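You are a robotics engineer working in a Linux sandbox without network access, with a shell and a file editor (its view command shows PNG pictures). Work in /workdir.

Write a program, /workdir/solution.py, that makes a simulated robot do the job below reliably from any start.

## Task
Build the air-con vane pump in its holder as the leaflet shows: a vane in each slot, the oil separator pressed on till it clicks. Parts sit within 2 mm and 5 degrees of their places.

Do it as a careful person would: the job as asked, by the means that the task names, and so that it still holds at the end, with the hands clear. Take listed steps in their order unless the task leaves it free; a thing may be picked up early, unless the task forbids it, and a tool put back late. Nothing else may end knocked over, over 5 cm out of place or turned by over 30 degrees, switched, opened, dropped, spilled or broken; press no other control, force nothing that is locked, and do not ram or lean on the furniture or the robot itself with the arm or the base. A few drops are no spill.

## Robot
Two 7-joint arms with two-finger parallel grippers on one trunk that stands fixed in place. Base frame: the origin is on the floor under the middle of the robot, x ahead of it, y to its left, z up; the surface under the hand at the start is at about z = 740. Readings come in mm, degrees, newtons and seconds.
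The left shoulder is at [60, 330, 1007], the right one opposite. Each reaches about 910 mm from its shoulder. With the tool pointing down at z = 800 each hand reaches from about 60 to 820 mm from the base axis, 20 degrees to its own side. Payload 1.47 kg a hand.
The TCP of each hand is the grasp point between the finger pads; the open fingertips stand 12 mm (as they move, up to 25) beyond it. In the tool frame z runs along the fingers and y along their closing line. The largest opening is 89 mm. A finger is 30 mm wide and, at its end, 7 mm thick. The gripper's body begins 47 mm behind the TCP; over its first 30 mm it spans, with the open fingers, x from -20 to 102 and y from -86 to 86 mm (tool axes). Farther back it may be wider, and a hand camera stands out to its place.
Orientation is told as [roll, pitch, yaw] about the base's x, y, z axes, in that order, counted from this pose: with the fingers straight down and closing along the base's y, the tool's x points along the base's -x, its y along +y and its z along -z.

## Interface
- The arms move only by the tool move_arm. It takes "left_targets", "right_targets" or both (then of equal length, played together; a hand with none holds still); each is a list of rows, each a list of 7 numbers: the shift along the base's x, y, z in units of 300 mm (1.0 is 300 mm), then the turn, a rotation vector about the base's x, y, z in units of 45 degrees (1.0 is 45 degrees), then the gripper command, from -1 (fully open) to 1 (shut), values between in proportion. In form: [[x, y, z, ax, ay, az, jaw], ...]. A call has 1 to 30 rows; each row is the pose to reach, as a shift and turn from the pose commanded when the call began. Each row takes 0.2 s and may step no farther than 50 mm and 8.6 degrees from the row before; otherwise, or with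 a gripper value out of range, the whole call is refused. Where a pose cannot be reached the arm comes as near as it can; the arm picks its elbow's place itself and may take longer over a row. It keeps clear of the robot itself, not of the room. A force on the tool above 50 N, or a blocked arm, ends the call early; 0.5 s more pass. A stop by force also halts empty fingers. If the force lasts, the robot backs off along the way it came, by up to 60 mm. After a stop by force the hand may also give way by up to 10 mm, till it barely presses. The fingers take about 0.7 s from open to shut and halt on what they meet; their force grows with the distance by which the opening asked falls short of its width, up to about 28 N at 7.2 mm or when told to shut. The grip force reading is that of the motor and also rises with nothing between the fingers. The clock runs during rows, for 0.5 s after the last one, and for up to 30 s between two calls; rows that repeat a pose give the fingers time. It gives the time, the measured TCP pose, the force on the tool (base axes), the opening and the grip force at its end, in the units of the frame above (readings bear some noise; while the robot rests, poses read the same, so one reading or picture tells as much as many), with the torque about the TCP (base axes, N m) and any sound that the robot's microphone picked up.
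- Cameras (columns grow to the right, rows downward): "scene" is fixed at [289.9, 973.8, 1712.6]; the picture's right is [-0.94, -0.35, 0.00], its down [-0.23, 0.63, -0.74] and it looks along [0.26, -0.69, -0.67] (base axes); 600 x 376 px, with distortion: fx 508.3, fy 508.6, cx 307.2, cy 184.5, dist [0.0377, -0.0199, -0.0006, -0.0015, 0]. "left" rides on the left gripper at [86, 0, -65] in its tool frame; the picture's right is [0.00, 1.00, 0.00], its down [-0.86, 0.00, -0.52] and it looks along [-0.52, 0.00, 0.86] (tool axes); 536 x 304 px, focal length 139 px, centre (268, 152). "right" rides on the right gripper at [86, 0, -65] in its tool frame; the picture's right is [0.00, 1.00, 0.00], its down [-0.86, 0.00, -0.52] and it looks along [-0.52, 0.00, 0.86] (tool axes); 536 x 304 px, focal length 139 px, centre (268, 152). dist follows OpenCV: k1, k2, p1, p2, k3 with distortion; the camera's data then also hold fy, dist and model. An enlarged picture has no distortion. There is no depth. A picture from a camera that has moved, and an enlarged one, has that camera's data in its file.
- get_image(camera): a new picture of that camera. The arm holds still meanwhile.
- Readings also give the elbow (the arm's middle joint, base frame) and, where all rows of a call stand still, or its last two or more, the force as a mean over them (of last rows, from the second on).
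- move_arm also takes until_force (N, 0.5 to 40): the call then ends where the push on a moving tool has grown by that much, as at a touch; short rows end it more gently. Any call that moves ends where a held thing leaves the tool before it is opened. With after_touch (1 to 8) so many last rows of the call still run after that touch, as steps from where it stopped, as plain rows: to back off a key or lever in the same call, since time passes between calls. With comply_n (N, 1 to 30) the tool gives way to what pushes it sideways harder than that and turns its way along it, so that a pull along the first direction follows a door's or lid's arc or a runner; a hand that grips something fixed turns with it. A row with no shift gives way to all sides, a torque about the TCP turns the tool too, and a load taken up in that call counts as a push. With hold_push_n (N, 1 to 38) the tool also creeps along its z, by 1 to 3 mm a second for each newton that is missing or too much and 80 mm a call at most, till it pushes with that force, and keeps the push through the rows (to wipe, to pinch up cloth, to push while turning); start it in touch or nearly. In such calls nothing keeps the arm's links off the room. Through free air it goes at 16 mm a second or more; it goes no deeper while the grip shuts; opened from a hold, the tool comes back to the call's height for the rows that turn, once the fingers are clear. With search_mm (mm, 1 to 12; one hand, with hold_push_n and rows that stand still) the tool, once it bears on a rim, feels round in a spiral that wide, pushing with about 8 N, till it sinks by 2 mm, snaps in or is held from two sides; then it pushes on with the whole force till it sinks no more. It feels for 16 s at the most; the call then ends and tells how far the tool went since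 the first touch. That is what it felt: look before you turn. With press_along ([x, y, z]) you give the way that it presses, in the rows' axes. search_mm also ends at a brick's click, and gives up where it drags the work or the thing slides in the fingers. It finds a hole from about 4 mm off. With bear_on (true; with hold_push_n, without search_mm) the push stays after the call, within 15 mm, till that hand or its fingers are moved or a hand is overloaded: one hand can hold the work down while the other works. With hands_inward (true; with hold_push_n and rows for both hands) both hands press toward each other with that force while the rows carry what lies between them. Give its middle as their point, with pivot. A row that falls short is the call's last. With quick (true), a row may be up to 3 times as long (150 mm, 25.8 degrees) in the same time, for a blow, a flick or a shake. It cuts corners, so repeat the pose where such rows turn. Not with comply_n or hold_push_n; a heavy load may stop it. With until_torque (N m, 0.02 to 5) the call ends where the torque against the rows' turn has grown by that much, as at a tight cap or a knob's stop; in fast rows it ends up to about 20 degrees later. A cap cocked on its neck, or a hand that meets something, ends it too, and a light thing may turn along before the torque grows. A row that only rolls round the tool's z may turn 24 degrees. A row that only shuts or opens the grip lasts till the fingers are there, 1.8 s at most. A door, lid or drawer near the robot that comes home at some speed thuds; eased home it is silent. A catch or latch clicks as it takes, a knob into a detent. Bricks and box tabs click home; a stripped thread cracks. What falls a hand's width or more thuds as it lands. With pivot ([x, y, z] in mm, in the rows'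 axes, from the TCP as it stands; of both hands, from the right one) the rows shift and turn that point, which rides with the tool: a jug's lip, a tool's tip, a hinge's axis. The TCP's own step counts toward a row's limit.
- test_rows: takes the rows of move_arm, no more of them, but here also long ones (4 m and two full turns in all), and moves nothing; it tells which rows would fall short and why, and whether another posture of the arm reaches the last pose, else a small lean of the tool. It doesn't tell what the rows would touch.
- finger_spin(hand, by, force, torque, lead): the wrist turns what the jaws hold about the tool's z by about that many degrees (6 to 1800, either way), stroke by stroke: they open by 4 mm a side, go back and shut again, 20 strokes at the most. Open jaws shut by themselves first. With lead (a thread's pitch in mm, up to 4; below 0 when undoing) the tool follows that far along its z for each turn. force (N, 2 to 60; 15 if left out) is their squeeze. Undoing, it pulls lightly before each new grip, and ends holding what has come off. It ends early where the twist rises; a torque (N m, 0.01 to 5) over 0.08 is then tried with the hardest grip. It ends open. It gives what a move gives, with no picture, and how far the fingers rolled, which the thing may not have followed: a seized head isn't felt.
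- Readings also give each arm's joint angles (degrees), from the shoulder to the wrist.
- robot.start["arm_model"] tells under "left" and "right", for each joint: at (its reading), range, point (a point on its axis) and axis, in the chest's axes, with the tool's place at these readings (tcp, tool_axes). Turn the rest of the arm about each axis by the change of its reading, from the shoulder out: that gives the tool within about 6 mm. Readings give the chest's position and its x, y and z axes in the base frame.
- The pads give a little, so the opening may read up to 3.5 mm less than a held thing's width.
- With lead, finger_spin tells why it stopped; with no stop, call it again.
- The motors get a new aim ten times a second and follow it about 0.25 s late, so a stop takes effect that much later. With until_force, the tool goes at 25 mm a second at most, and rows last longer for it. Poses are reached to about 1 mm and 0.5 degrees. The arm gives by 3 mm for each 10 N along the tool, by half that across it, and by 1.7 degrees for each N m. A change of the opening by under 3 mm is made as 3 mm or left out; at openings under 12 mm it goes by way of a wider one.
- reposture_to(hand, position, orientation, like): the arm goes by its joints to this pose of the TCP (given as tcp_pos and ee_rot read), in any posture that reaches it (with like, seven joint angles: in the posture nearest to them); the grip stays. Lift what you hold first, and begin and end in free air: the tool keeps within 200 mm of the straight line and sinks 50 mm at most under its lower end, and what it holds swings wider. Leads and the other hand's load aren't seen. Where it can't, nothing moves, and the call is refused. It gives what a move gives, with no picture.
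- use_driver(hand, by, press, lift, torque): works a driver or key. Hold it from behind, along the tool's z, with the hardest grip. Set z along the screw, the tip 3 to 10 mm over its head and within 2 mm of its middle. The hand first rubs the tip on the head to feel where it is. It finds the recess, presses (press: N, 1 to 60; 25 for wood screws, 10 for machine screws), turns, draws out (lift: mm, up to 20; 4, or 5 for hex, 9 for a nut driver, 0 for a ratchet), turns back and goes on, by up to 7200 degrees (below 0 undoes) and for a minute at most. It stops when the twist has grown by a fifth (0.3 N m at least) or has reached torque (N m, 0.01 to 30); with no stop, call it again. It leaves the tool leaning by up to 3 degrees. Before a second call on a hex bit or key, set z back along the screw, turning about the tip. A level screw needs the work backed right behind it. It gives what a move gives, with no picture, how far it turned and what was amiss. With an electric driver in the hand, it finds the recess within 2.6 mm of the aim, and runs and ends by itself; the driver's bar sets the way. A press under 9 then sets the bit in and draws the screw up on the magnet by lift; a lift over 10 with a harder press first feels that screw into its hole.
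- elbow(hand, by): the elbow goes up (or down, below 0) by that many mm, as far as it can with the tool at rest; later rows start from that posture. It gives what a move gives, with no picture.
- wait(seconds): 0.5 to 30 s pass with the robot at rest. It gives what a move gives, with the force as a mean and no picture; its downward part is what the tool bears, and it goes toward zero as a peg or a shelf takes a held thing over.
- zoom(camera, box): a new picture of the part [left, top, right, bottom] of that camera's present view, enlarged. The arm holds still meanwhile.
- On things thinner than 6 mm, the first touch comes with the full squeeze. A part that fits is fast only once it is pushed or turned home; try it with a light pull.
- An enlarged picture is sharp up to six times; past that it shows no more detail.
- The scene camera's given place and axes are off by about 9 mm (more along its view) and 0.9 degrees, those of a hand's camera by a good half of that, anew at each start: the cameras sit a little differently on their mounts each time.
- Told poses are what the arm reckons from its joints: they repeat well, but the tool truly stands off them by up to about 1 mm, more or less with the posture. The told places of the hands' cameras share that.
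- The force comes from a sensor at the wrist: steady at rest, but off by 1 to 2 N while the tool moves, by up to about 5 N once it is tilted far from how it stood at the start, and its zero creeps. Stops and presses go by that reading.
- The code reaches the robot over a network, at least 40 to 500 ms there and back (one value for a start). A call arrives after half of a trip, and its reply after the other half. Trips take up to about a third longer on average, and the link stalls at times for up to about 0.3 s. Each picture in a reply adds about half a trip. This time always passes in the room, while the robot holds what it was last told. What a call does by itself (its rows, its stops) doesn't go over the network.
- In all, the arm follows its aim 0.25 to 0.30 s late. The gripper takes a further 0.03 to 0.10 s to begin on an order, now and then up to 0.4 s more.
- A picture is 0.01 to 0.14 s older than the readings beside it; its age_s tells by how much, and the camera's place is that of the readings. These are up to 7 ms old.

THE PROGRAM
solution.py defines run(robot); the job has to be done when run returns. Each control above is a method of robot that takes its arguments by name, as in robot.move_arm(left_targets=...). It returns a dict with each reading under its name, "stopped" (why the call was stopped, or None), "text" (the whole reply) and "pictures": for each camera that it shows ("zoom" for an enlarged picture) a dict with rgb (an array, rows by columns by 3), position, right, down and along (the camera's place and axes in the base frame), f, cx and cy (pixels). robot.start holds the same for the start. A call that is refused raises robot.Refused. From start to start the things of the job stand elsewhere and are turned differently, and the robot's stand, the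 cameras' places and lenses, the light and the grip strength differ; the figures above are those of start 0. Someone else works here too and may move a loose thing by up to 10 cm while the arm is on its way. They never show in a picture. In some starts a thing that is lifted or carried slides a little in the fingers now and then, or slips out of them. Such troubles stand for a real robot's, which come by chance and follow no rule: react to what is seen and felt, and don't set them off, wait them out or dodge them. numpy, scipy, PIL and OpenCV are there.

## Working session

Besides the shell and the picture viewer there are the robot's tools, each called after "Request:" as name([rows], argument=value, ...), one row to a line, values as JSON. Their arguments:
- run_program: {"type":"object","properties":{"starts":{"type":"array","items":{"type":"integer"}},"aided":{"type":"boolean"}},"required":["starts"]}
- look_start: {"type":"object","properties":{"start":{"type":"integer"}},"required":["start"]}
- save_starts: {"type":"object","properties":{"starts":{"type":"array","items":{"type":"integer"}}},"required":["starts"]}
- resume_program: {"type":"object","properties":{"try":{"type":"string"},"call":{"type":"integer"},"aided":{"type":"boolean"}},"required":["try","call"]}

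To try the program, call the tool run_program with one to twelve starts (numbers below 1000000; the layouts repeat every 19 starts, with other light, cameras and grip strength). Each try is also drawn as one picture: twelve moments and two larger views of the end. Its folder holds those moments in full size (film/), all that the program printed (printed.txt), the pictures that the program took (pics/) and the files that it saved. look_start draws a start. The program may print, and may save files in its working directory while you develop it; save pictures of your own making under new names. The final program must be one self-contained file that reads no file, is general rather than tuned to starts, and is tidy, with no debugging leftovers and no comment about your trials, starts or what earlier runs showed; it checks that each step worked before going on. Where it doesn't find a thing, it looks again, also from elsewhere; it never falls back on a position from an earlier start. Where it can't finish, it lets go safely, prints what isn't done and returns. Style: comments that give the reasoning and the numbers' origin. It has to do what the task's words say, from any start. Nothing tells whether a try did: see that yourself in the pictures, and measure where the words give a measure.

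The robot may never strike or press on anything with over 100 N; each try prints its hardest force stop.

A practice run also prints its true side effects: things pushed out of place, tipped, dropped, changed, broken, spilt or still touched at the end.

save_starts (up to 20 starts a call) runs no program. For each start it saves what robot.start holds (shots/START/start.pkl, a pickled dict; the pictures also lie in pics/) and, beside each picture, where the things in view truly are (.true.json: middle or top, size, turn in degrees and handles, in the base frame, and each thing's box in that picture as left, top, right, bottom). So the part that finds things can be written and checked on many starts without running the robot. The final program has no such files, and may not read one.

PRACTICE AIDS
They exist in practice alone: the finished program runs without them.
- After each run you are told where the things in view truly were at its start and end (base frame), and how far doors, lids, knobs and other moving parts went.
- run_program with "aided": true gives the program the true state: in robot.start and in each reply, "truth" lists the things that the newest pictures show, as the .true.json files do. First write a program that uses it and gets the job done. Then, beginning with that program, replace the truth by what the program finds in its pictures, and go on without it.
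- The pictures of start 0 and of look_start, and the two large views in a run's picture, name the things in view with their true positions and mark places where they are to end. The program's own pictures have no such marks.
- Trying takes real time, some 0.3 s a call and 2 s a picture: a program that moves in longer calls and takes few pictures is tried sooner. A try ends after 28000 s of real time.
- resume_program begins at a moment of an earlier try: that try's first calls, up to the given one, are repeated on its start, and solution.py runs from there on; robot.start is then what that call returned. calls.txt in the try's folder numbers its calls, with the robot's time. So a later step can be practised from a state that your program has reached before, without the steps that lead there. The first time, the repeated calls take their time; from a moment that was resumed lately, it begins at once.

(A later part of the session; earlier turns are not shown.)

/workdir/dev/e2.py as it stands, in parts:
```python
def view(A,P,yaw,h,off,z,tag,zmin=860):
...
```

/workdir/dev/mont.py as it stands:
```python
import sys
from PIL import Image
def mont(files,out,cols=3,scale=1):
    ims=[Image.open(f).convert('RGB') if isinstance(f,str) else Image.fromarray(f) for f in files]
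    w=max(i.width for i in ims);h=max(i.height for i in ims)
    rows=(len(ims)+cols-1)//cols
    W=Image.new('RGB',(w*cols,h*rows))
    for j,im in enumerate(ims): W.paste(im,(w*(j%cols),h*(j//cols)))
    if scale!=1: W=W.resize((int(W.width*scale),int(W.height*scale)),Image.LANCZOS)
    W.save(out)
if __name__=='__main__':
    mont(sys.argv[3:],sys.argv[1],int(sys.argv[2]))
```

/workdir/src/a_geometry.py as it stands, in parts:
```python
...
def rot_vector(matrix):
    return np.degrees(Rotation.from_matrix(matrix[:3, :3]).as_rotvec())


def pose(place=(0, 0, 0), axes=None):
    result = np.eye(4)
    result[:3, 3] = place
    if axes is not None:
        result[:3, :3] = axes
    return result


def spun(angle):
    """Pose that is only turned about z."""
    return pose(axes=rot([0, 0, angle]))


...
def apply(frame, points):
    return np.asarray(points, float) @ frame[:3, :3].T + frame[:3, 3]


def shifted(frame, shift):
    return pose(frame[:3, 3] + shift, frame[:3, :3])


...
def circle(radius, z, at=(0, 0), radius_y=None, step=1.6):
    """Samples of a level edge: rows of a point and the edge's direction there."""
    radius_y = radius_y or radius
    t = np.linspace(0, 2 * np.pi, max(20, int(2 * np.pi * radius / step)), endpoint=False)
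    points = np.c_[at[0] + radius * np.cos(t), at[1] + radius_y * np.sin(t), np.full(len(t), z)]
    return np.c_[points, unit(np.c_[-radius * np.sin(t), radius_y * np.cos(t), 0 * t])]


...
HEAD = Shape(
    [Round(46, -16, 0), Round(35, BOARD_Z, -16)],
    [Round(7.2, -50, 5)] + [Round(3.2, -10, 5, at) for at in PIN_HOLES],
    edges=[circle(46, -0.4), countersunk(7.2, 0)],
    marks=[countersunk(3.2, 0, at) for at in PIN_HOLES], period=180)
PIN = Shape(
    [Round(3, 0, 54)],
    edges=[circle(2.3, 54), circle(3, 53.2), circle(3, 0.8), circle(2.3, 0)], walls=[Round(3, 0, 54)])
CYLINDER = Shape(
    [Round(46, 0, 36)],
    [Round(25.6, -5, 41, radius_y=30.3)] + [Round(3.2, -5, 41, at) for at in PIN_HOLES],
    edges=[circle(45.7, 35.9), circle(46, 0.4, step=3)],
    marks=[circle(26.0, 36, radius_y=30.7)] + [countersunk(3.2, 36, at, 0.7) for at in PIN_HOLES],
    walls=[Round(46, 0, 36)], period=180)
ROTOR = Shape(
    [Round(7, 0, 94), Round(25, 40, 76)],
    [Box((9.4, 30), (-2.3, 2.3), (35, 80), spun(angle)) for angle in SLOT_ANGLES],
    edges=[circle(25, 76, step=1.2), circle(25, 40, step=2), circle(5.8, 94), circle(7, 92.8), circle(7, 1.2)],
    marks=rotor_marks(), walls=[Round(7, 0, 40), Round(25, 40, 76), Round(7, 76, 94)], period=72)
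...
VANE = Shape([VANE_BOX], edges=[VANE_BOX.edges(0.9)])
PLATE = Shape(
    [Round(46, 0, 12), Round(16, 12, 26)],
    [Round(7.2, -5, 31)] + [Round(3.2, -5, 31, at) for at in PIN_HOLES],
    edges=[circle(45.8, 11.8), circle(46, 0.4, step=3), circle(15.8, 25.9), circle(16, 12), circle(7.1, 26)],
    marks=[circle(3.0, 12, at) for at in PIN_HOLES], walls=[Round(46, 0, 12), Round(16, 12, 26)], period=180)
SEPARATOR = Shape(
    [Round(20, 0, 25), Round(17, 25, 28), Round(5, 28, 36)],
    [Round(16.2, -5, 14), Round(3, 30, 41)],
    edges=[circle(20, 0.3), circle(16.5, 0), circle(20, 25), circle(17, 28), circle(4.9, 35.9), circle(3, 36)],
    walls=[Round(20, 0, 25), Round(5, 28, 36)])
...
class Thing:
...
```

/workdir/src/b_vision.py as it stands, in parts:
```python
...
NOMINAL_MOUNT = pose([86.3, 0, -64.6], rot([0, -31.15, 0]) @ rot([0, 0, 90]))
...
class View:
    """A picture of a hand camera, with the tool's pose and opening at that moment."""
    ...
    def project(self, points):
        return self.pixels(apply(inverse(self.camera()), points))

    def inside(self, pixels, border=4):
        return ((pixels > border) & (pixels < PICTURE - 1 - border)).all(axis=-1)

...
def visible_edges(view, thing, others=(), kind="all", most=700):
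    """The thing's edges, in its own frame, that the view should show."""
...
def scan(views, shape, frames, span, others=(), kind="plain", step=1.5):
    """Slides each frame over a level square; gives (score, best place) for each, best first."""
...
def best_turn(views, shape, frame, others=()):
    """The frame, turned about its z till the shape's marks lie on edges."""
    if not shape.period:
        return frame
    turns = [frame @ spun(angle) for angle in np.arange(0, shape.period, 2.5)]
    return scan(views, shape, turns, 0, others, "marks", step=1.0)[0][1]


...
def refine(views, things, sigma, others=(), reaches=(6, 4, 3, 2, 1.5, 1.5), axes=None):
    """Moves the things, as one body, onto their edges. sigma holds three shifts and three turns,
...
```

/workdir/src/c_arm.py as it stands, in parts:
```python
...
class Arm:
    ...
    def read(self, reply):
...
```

```bash
cd /workdir && head -4 runs/006_start8/o.txt; tail -n +3 runs/006_start8/o.txt | grep -E '^ |^elb'; cat runs/006_start15/o.txt | grep -E '^ |^elb|^st'
```

```text
start 1.1 [ 376. -269. 1128.] el [  44. -500. 1251.] [  74.  -42.  -38.  116.  -25.   99. -140.] None
elbow 6.1 [ 376. -269. 1127.] el [ -19. -397. 1286.] [  33.  -30.  -15.  117.   -8.   92. -161.] None
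time: 6.1
left_tcp_pos: [329.6, 399.6, 1050.3]
  -90 True 10.1 [ 431. -217. 1032.] el [  25. -349. 1302.] [ 22. -18.  -5. 124.  -2.  73. -94.] None
  -90 True 12.8 [ 450. -200. 1001.] el [  50. -335. 1304.] [ 20. -12.  -2. 124.  -0.  68. -72.] None
  -90 True 16.6 [600.  -0. 951.] el [ 240. -229. 1222.] [ 28.  34.   4.  73.  -3.  73. -57.] None
  -180 True 20.6 [600.   0. 950.] el [ 231. -213. 1221.] [36. 34. -7. 73.  4. 73. 13.] None
  -180 True 23.3 [600.   0. 951.] el [ 229. -210. 1221.] [38. 34. -9. 73.  5. 73. 29.] None
  -270 True 27.3 [600.  -0. 951.] el [ 219. -191. 1217.] [ 47.  36. -23.  73.  14.  74.  98.] None
  -270 True 29.9 [600.   0. 950.] el [ 216. -188. 1217.] [ 48.  36. -25.  73.  15.  74. 113.] None
  -270 True 33.2 [ 600. -150.  950.] el [ 189. -245. 1261.] [ 43.  22. -29.  94.  12.  67. 101.] None
  -270 True 36.4 [ 450. -150.  950.] el [  84. -337. 1304.] [ 52.  -7. -26. 127.  -4.  60. 118.] None
  0 True 40.5 [ 450. -150.  950.] el [  87. -341. 1303.] [ 59.  -8. -33. 127.  -5.  60.  45.] None
  0 True 44.5 [ 450. -150.  950.] el [  88. -343. 1303.] [ 62.  -8. -36. 127.  -6.  60. -36.] None
  0 True 48.4 [ 450. -151.  950.] el [  91. -352. 1302.] [  71.   -9.  -45.  127.   -8.   60. -116.] None
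  0 True 51.5 [ 450. -150.  950.] el [  95. -357. 1301.] [  77.  -10.  -50.  127.   -9.   60. -148.] None
  -90 True 55.5 [ 426. -256. 1031.] el [  32. -424. 1288.] [ 55. -27. -36. 126. -16.  76. -80.] None
  -90 True 58.1 [ 420. -280. 1050.] el [  18. -425. 1286.] [ 50. -28. -33. 125. -16.  79. -67.] None
  -270 True 62.0 [ 420. -280. 1050.] el [   8. -390. 1294.] [ 35. -24. -22. 125.  -9.  78.   0.] None
  -270 True 66.0 [ 420. -280. 1051.] el [   1. -363. 1297.] [ 21. -23. -10. 125.  -4.  77.  77.] None
  -270 True 68.8 [ 420. -280. 1051.] el [  -0. -353. 1298.] [ 16. -23.  -7. 125.  -2.  78. 100.] None
elbow 69.9 [ 420. -280. 1051.] el [  -0. -353. 1298.] [ 16. -23.  -7. 125.  -2.  78. 100.] None
start 1.1 [ 490. -336. 1042.] el [  75. -234. 1288.] [-71. -22.  60. 114.  19.  78. 163.] None
elbow 5.8 [ 490. -336. 1042.] el [  64. -302. 1303.] [-33. -11.  30. 115.   6.  75. 174.] None
  -90 True 9.5 [ 479. -299. 1030.] el [  53. -303. 1303.] [-23. -13.  25. 118.   5.  73. 106.] None
  -90 True 13.2 [ 467. -258. 1018.] el [  44. -309. 1304.] [-11. -13.  20. 122.   5.  71.  31.] None
  -90 True 17.0 [ 455. -217. 1005.] el [  43. -317. 1304.] [  0. -13.  14. 124.   3.  69. -44.] None
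  -90 True 19.7 [ 450. -200. 1000.] el [  44. -320. 1304.] [  5. -13.  13. 125.   3.  68. -74.] None
  -90 True 23.2 [600.  -0. 950.] el [ 251. -246. 1219.] [ 19.  35.  18.  73. -11.  74. -53.] None
  -180 True 27.0 [600.  -0. 950.] el [ 241. -231. 1221.] [27. 34.  6. 73. -4. 73. 17.] None
  -180 True 29.3 [600.  -0. 950.] el [ 239. -227. 1221.] [29. 34.  4. 73. -2. 73. 32.] None
  -270 True 33.0 [600.  -0. 950.] el [ 230. -211. 1220.] [ 37.  34.  -8.  73.   5.  74. 102.] None
  -270 True 35.4 [600.  -0. 950.] el [ 227. -207. 1220.] [ 39.  34. -11.  73.   6.  74. 118.] None
  -270 True 38.3 [ 600. -150.  950.] el [ 195. -264. 1264.] [ 31.  20. -15.  94.   6.  66. 105.] None
  -270 True 41.2 [ 450. -150.  950.] el [  80. -328. 1304.] [ 37.  -7. -12. 127.  -2.  60. 116.] None
  0 True 45.0 [ 450. -150.  950.] el [  81. -329. 1304.] [ 39.  -7. -14. 127.  -2.  60.  43.] None
  0 True 48.8 [ 450. -150.  950.] el [  81. -330. 1304.] [ 42.  -7. -16. 127.  -2.  59. -39.] None
  0 True 52.6 [ 450. -150.  950.] el [  84. -336. 1304.] [  51.   -7.  -25.  127.   -4.   60. -119.] None
  0 True 55.3 [ 450. -150.  950.] el [  84. -337. 1304.] [  52.   -7.  -26.  127.   -4.   60. -152.] None
  -90 True 59.1 [ 426. -256. 1032.] el [  18. -384. 1297.] [ 36. -22. -21. 127.  -8.  74. -88.] None
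  -90 True 61.4 [ 420. -280. 1050.] el [   6. -389. 1294.] [ 34. -25. -21. 125.  -9.  78. -74.] None
  -270 True 65.1 [ 420. -280. 1050.] el [   1. -361. 1297.] [ 20. -23. -10. 125.  -4.  77.  -5.] None
  -270 True 68.8 [ 420. -280. 1050.] el [  -4. -334. 1298.] [  5. -23.   2. 125.   1.  77.  72.] None
  -270 True 71.4 [ 420. -280. 1050.] el [  -4. -330. 1298.] [  3. -23.   4. 126.   2.  77.  96.] None
elbow 72.3 [ 420. -280. 1050.] el [  -4. -330. 1298.] [  3. -23.   4. 126.   2.  77.  96.] None
```

```bash
cd /workdir
cat > dev/off.py <<'E'
"""offline helpers"""
import glob,json,pickle,sys,numpy as np,cv2
sys.path.insert(0,'/workdir/dev')
from mont import mont
np.set_printoptions(precision=2,suppress=True,linewidth=200)
src=''.join(open(f).read() for f in sorted(glob.glob('/workdir/src/*.py')))
open('/tmp/sol.py','w').write(src)
exec(compile(src,'/tmp/sol.py','exec'))
class FA: pass
def mkview(e,mount=None):
    a=FA();a.gap=e['gap'];a.tool=e['tool'] if 'tool' in e else pose(e['p'],e['R']);a.mount=mount if mount is not None else e.get('mount',NOMINAL_MOUNT);a.side=e['side']
    return View(e['pic'],a)
def truth(start):
    T={}
    for f in glob.glob(f'/workdir/shots/{start%19}/pics/*.true.json'):
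        for t in json.load(open(f))['things']: T[t['name']]=t
    return T
HEADS={1:(697,90),4:(697,90)}
def head_of(start):
    T=truth(start)
    if 'compressor front head' in T: return np.array(T['compressor front head']['centre'][:2])
    return np.array(HEADS[start%19],float)
def draw(view,things,k=2,others=(),img=None):
    im=cv2.resize(view.rgb if img is None else img,None,fx=k,fy=k,interpolation=cv2.INTER_CUBIC)
    for t in things:
        e=visible_edges(view,t,[o for o in [*things,*others] if o is not t])
        for p in view.project(apply(t.pose,e[:,:3])):
            cv2.circle(im,tuple(np.round((p+.5)*k*16-8).astype(int)),12,(0,255,0),-1,cv2.LINE_AA,4)
    return im
E
python3 - <<'E'
exec(open('/workdir/dev/off.py').read())
ims=[]
for s in [20,21,22,23,24,26,30,31,32,34,35,36]:
    L=pickle.load(open(f'runs/005_start{s}/log.pkl','rb'));h=head_of(s)
    for i in (0,2):
        v=mkview(L[i])
        def col(P):
            px=v.project(np.array(P,float)+[*h,0]);ok=v.inside(px);px=px[ok].round().astype(int)
            c=np.log(cv2.GaussianBlur(v.rgb.astype(np.float32),(0,0),1)[px[:,1],px[:,0]]+8)
            if not len(c): return np.zeros(3)
            return np.median(np.c_[c[:,0]-c[:,1],c[:,1]-c[:,2],c[:,1]],axis=0)
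        g=lambda xs,ys,z:[(x,y,z) for x in xs for y in ys]
        T=truth(s);sp=T['oil separator']['centre']
        print(s,i,'red',col(g(range(-110,170,10),range(-260,260,10),752)),'wood',col(g(range(-240,-130,10),range(-260,260,10),740)),'head',col(g(range(-28,29,4),range(-28,29,4),798)),'brass',col(g(np.arange(-10,11,2)+sp[0]-h[0],np.arange(-10,11,2)+sp[1]-h[1],sp[2]+8)))
    if s in (20,26,32):
        X,Y=np.meshgrid(np.arange(400,-500,-2.),np.arange(600,-700,-2.),indexing='ij')
        for i in (0,3):
            v=mkview(L[i]);px=v.project(np.stack([X+h[0],Y+h[1],0*X+740],-1)).astype(np.float32)
            im=cv2.remap(v.rgb,px[...,0],px[...,1],cv2.INTER_LINEAR)
            im[::50]=im[::50]//2;im[:,::50]=im[:,::50]//2;ims.append(im)
mont(ims,'dev/a.png',3)
E
```

```text
20 0 red [0.52 0.13 4.54] wood [0.1  0.23 5.  ] head [-0.04 -0.02  5.11] brass [0. 0. 0.]
20 2 red [0.54 0.14 4.58] wood [0.11 0.24 5.08] head [-0.02 -0.01  5.25] brass [0.12 0.51 4.63]
21 0 red [0.54 0.11 4.63] wood [0.13 0.2  5.16] head [-0.02 -0.04  4.96] brass [0. 0. 0.]
21 2 red [0.5  0.09 4.8 ] wood [0.08 0.18 5.4 ] head [-0.   -0.    5.57] brass [0.11 0.46 4.87]
22 0 red [0.51 0.11 4.42] wood [0.09 0.21 4.98] head [-0.04 -0.03  4.88] brass [0. 0. 0.]
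22 2 red [0.56 0.15 4.46] wood [0.12 0.25 5.02] head [-0.   0.   5.1] brass [0.14 0.52 4.5 ]
23 0 red [0.56 0.15 4.49] wood [0.13 0.24 4.95] head [ 0.   -0.    5.08] brass [0. 0. 0.]
23 2 red [0.5  0.09 4.51] wood [0.06 0.19 4.86] head [-0.06 -0.05  5.17] brass [0.06 0.46 4.56]
24 0 red [0.49 0.08 4.69] wood [0.07 0.18 5.2 ] head [-0.04 -0.03  5.32] brass [0. 0. 0.]
24 2 red [0.51 0.11 4.66] wood [0.06 0.19 5.22] head [-0.06 -0.05  5.08] brass [0.08 0.49 4.9 ]
26 0 red [0.52 0.16 4.49] wood [0.11 0.27 5.13] head [-0.02  0.    5.32] brass [0. 0. 0.]
26 2 red [0.58 0.17 4.32] wood [0.14 0.28 4.93] head [0.01 0.02 4.56] brass [0.15 0.56 4.45]
30 0 red [0.58 0.15 4.32] wood [0.15 0.26 4.84] head [0.02 0.01 4.71] brass [0.18 0.57 4.14]
30 2 red [0.57 0.13 4.5 ] wood [0.13 0.24 5.03] head [-0.01 -0.02  5.15] brass [-0.    0.12  5.57]
31 0 red [0.49 0.08 4.53] wood [0.09 0.18 5.03] head [-0.04 -0.05  4.78] brass [0.09 0.47 4.84]
31 2 red [0.49 0.09 4.63] wood [0.06 0.17 5.17] head [-0.06 -0.05  5.37] brass [0.06 0.44 5.14]
32 0 red [0.53 0.14 4.43] wood [0.14 0.26 4.93] head [0.01 0.01 4.86] brass [0.18 0.6  4.27]
32 2 red [0.61 0.17 4.63] wood [0.19 0.27 5.23] head [0.05 0.02 5.43] brass [0.24 0.58 4.87]
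34 0 red [0.59 0.17 4.26] wood [0.16 0.27 4.76] head [0.04 0.05 4.93] brass [0. 0. 0.]
34 2 red [0.61 0.18 4.35] wood [0.16 0.28 4.88] head [0.03 0.03 4.81] brass [0.17 0.53 4.53]
35 0 red [0.51 0.13 4.52] wood [0.1  0.24 5.05] head [-0.03 -0.01  4.99] brass [0.1  0.52 5.09]
35 2 red [0.56 0.15 4.35] wood [0.12 0.25 4.96] head [-0.    0.01  5.16] brass [0.13 0.53 4.42]
36 0 red [0.56 0.13 4.47] wood [0.15 0.24 5.  ] head [ 0.01 -0.02  5.  ] brass [0.22 0.55 4.61]
36 2 red [0.63 0.15 4.38] wood [0.2  0.26 5.  ] head [0.07 0.03 5.21] brass [0.28 0.59 4.51]
```

View /workdir/dev/a.png

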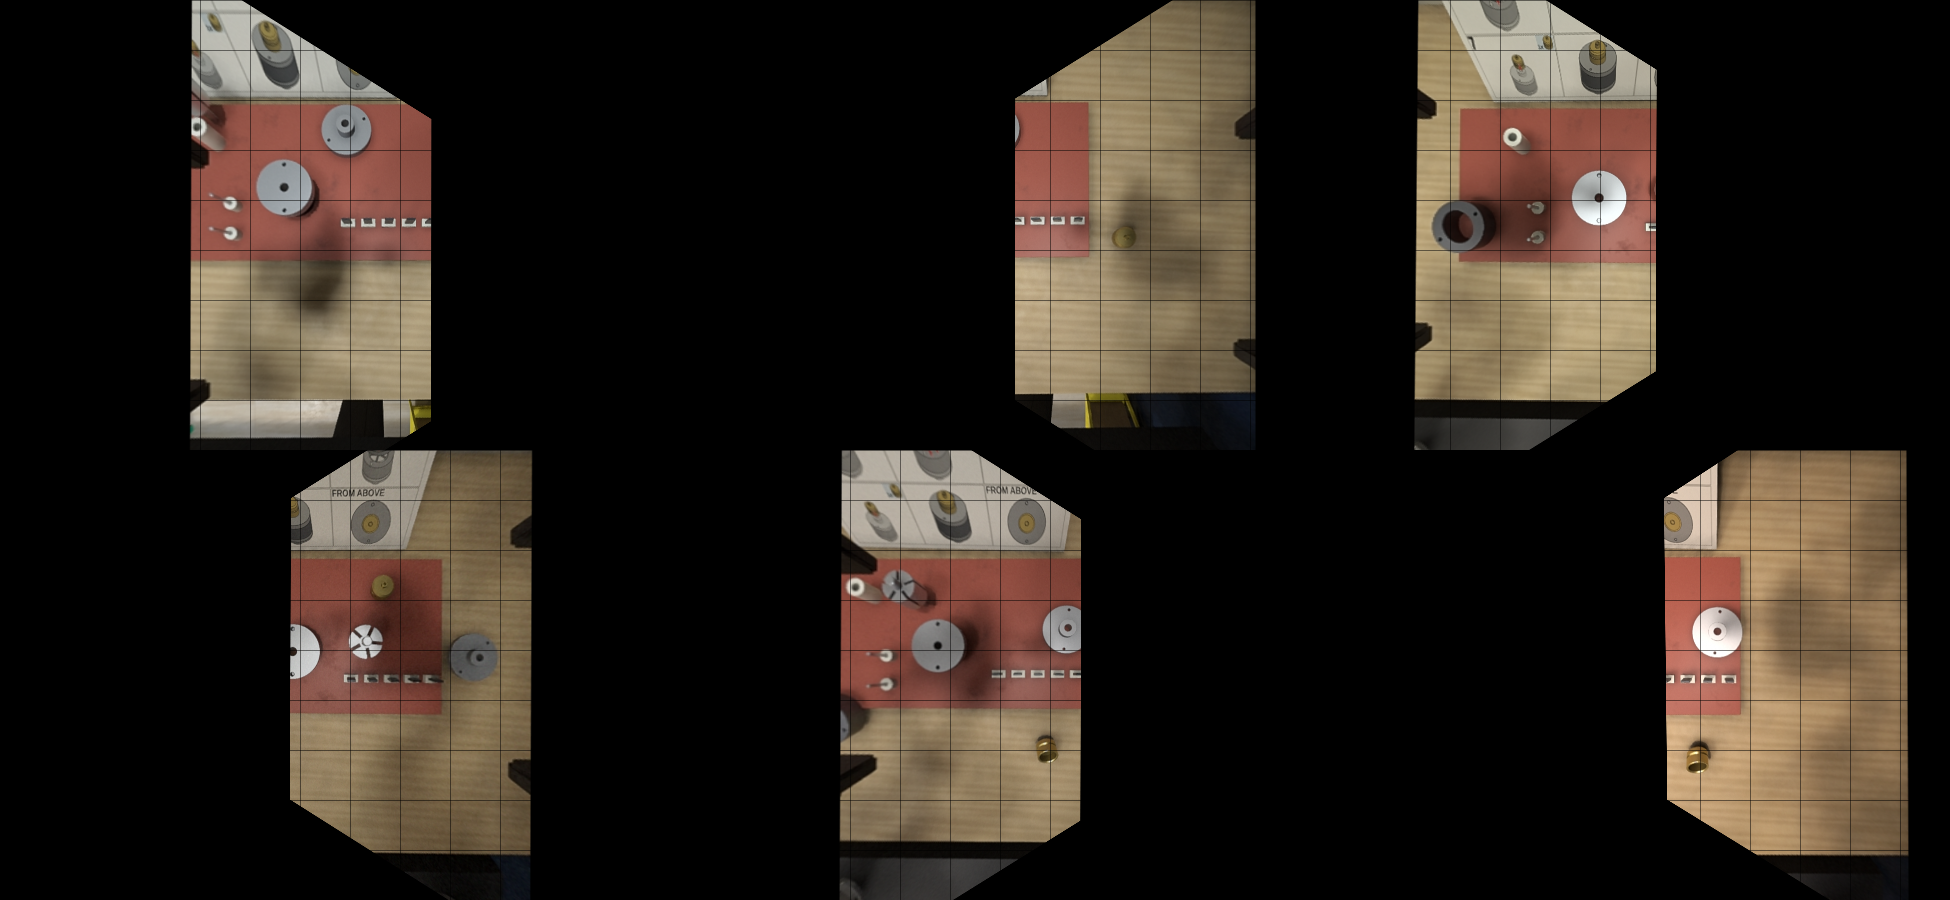

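```bash
cd /workdir && python3 - <<'E'
exec(open('/workdir/dev/off.py').read())
from scipy.optimize import least_squares
# test the fitting code on the close-ups, and measure the stand
L=pickle.load(open('runs/004_start8/log.pkl','rb'))
M={'right':shifted(NOMINAL_MOUNT,np.array([-1.6,5.6,-8.9])),'left':shifted(NOMINAL_MOUNT,np.array([-3.2,-.8,1.6]))}
import time
ims=[]
for tag,shape,p in [('head',HEAD,(647,-60,798)),('cyl',CYLINDER,(636,175,752)),('rotor',ROTOR,(538,-10,752)),('plate',PLATE,(722,-185,752)),('sep',SEPARATOR,(699,-311,752)),('pins',PIN,(632,55,752)),('vane',VANE,(597,-274,752))]:
    for e in [e for e in L if e['tag']==tag][:3]:
        t0=time.time()
        v=mkview(e,M[e['side']]);F=pose(p)@spun(90 if tag=='vane' else 0)
        sc,F=scan([v],shape,[F],9)[0];F=best_turn([v],shape,F)
        t=Thing('',shape,F);t.pose,sh=refine([v],[t],[3,3,2,3,3,3 if shape.period or tag=='vane' else 0])
        print(tag,round(sc,2),round(sh,2),t.pose[:3,3],rot_vector(t.pose),round(time.time()-t0,2))
        ims.append(draw(v,[t],1))
mont(ims,'dev/a.png',4,0.9)
E
```

```text
head 0.92 0.95 [646.85 -59.55 797.82] [-0.07 -0.85  0.18] 0.41
head 0.89 0.86 [647.03 -59.06 798.25] [-0.61 -0.02  0.48] 0.43
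head 0.91 0.83 [646.83 -59.19 798.51] [-0.87  0.09  0.26] 0.23
cyl 0.86 0.91 [634.94 176.88 752.05] [  0.95  -1.   134.68] 0.47
cyl 0.78 0.58 [635.22 176.7  751.42] [  0.14  -0.06 134.51] 0.62
cyl 0.85 0.74 [634.23 175.19 751.74] [  0.45   0.4  134.46] 0.58
rotor 0.79 0.8 [537.47 -10.05 753.15] [ 0.1   0.09 41.13] 0.27
rotor 0.77 0.75 [537.8   -9.75 752.05] [ 0.11 -0.02 41.65] 0.36
rotor 0.74 0.76 [537.72  -9.63 752.84] [-0.3   0.03 40.97] 0.36
plate 0.85 0.84 [ 721.55 -183.74  752.42] [-0.29 -0.33  0.53] 0.35
plate 0.84 0.85 [ 721.98 -184.01  753.18] [0.21 0.18 0.06] 0.36
sep 0.77 0.84 [ 699.09 -310.43  752.57] [-0.17 -0.11  0.  ] 0.1
sep 0.77 0.76 [ 698.9  -309.59  752.95] [-0.27 -0.15  0.  ] 0.11
sep 0.83 0.84 [ 699.3  -310.11  752.94] [0.2 0.2 0. ] 0.11
pins 0.78 0.69 [631.29  54.39 751.24] [-0.18 -0.67  0.  ] 0.1
pins 0.65 0.58 [630.25  53.71 752.18] [-1.08  0.34  0.  ] 0.09
pins 0.59 0.5 [632.63  56.84 751.98] [ 0.27 -1.28  0.  ] 0.1
vane 0.87 0.78 [ 596.87 -273.99  750.79] [-0.6   1.18 90.48] 0.1
vane 0.82 0.63 [ 597.83 -279.24  751.85] [-2.1   0.55 88.94] 0.11
vane 0.72 0.61 [ 599.08 -272.9   752.18] [-1.25 -1.28 90.55] 0.11
```

View /workdir/dev/a.png

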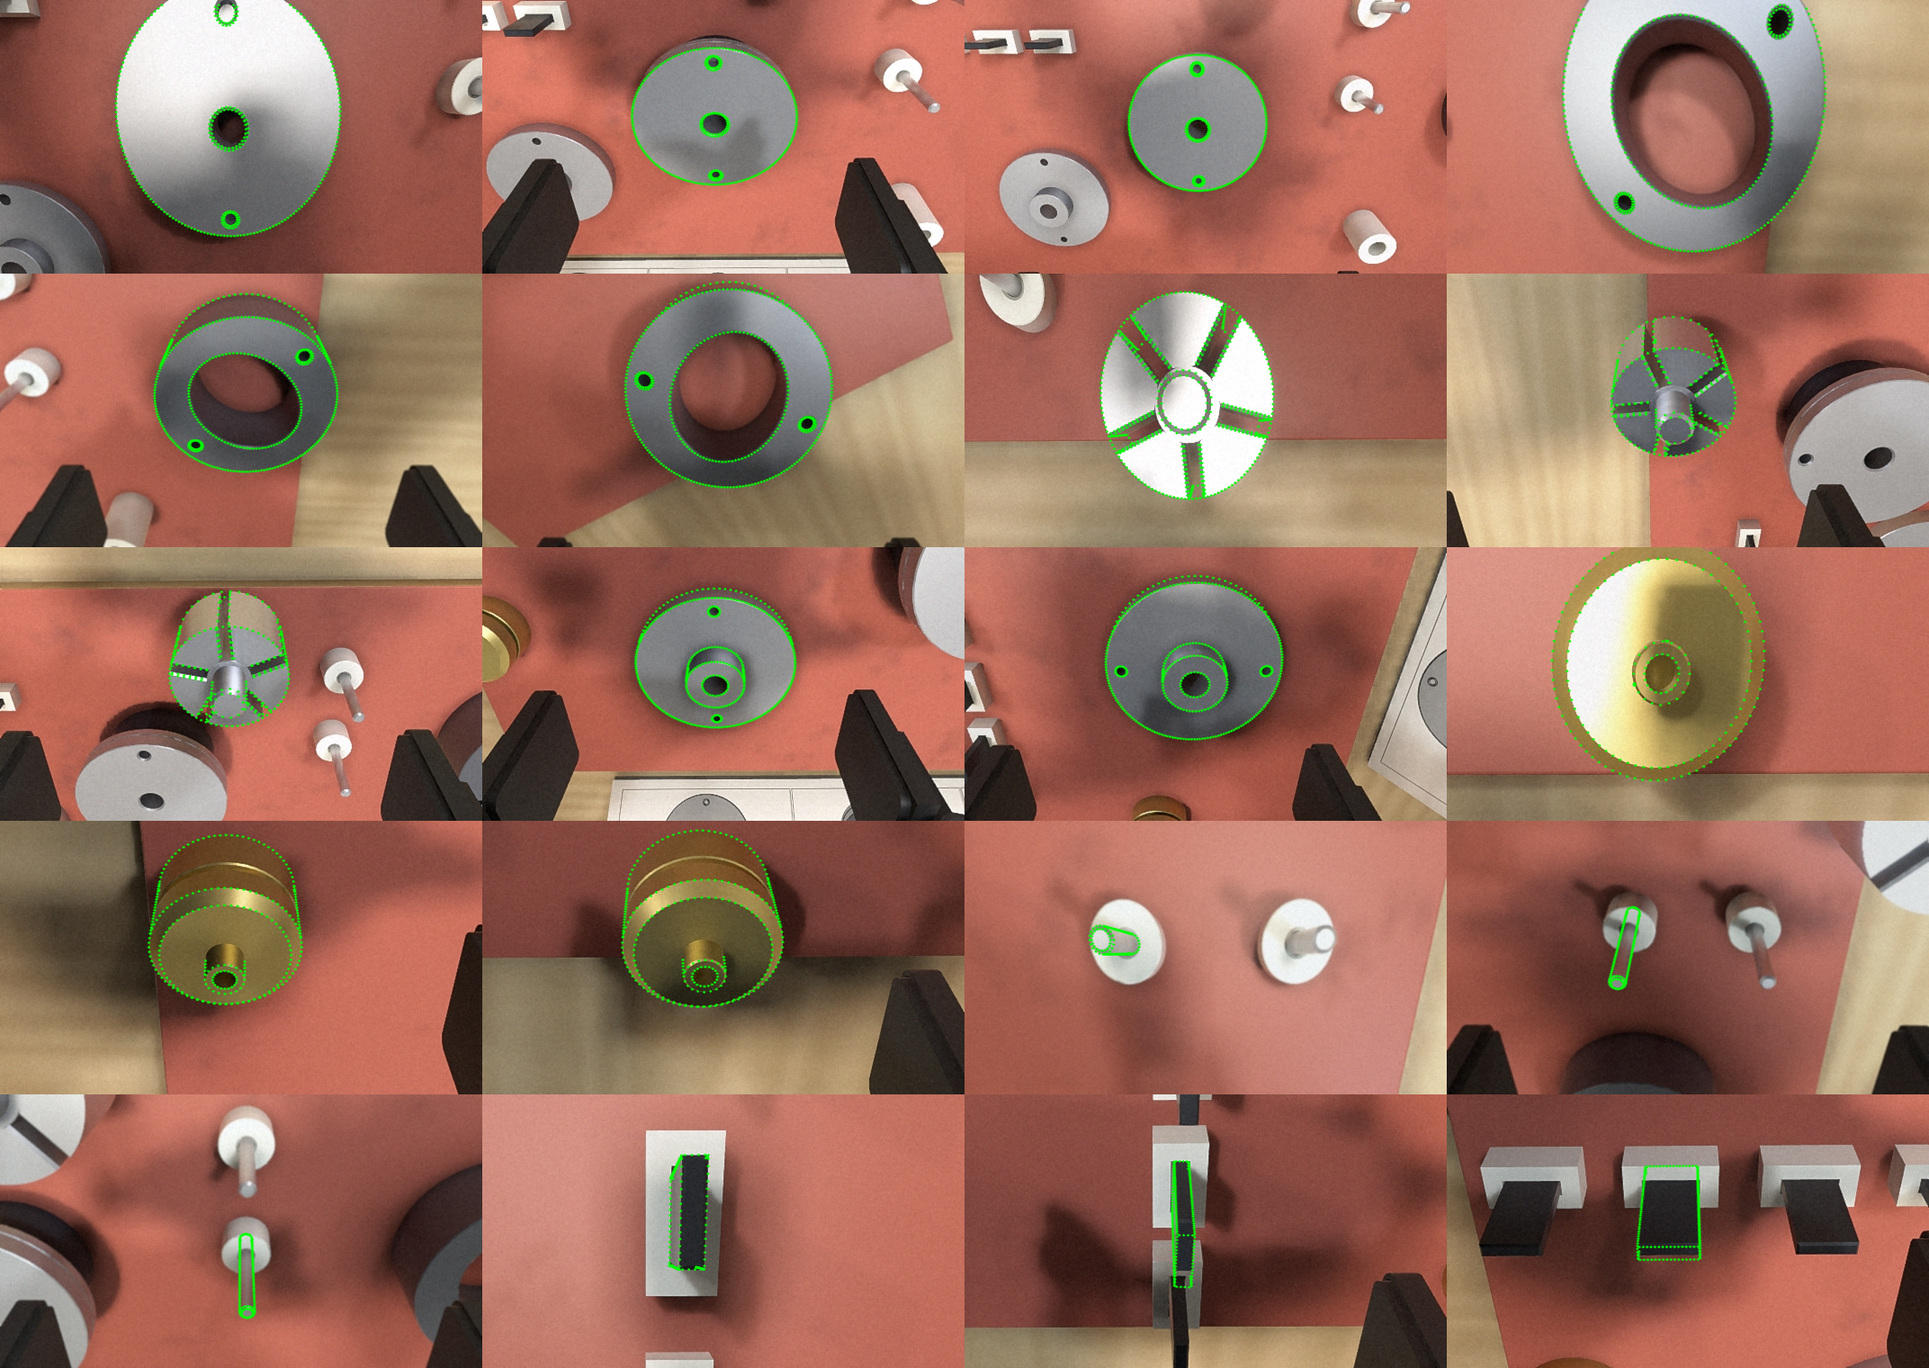

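```bash
cd /workdir && python3 - <<'E'
exec(open('/workdir/dev/off.py').read())
# measure the stand and the leaflet foot in survey / close views
L=pickle.load(open('runs/004_start8/log.pkl','rb'))
M={'right':shifted(NOMINAL_MOUNT,np.array([-1.6,5.6,-8.9])),'left':shifted(NOMINAL_MOUNT,np.array([-3.2,-.8,1.6]))}
ims=[]
for i in (18,15):
  v=mkview(L[i],M['right'])
  for z in (752,792):
    X,Y=np.meshgrid(np.arange(220,60,-.4),np.arange(260,100,-.4),indexing='ij')
    px=v.project(np.stack([X+647,Y-60,0*X+z],-1)).astype(np.float32)
    im=cv2.remap(v.rgb,px[...,0],px[...,1],cv2.INTER_LINEAR)
    im[::50]=im[::50]//2;im[:,::50]=im[:,::50]//2;ims.append(im)
mont(ims,'dev/a.png',4)
E
```

```text
(no output)
```

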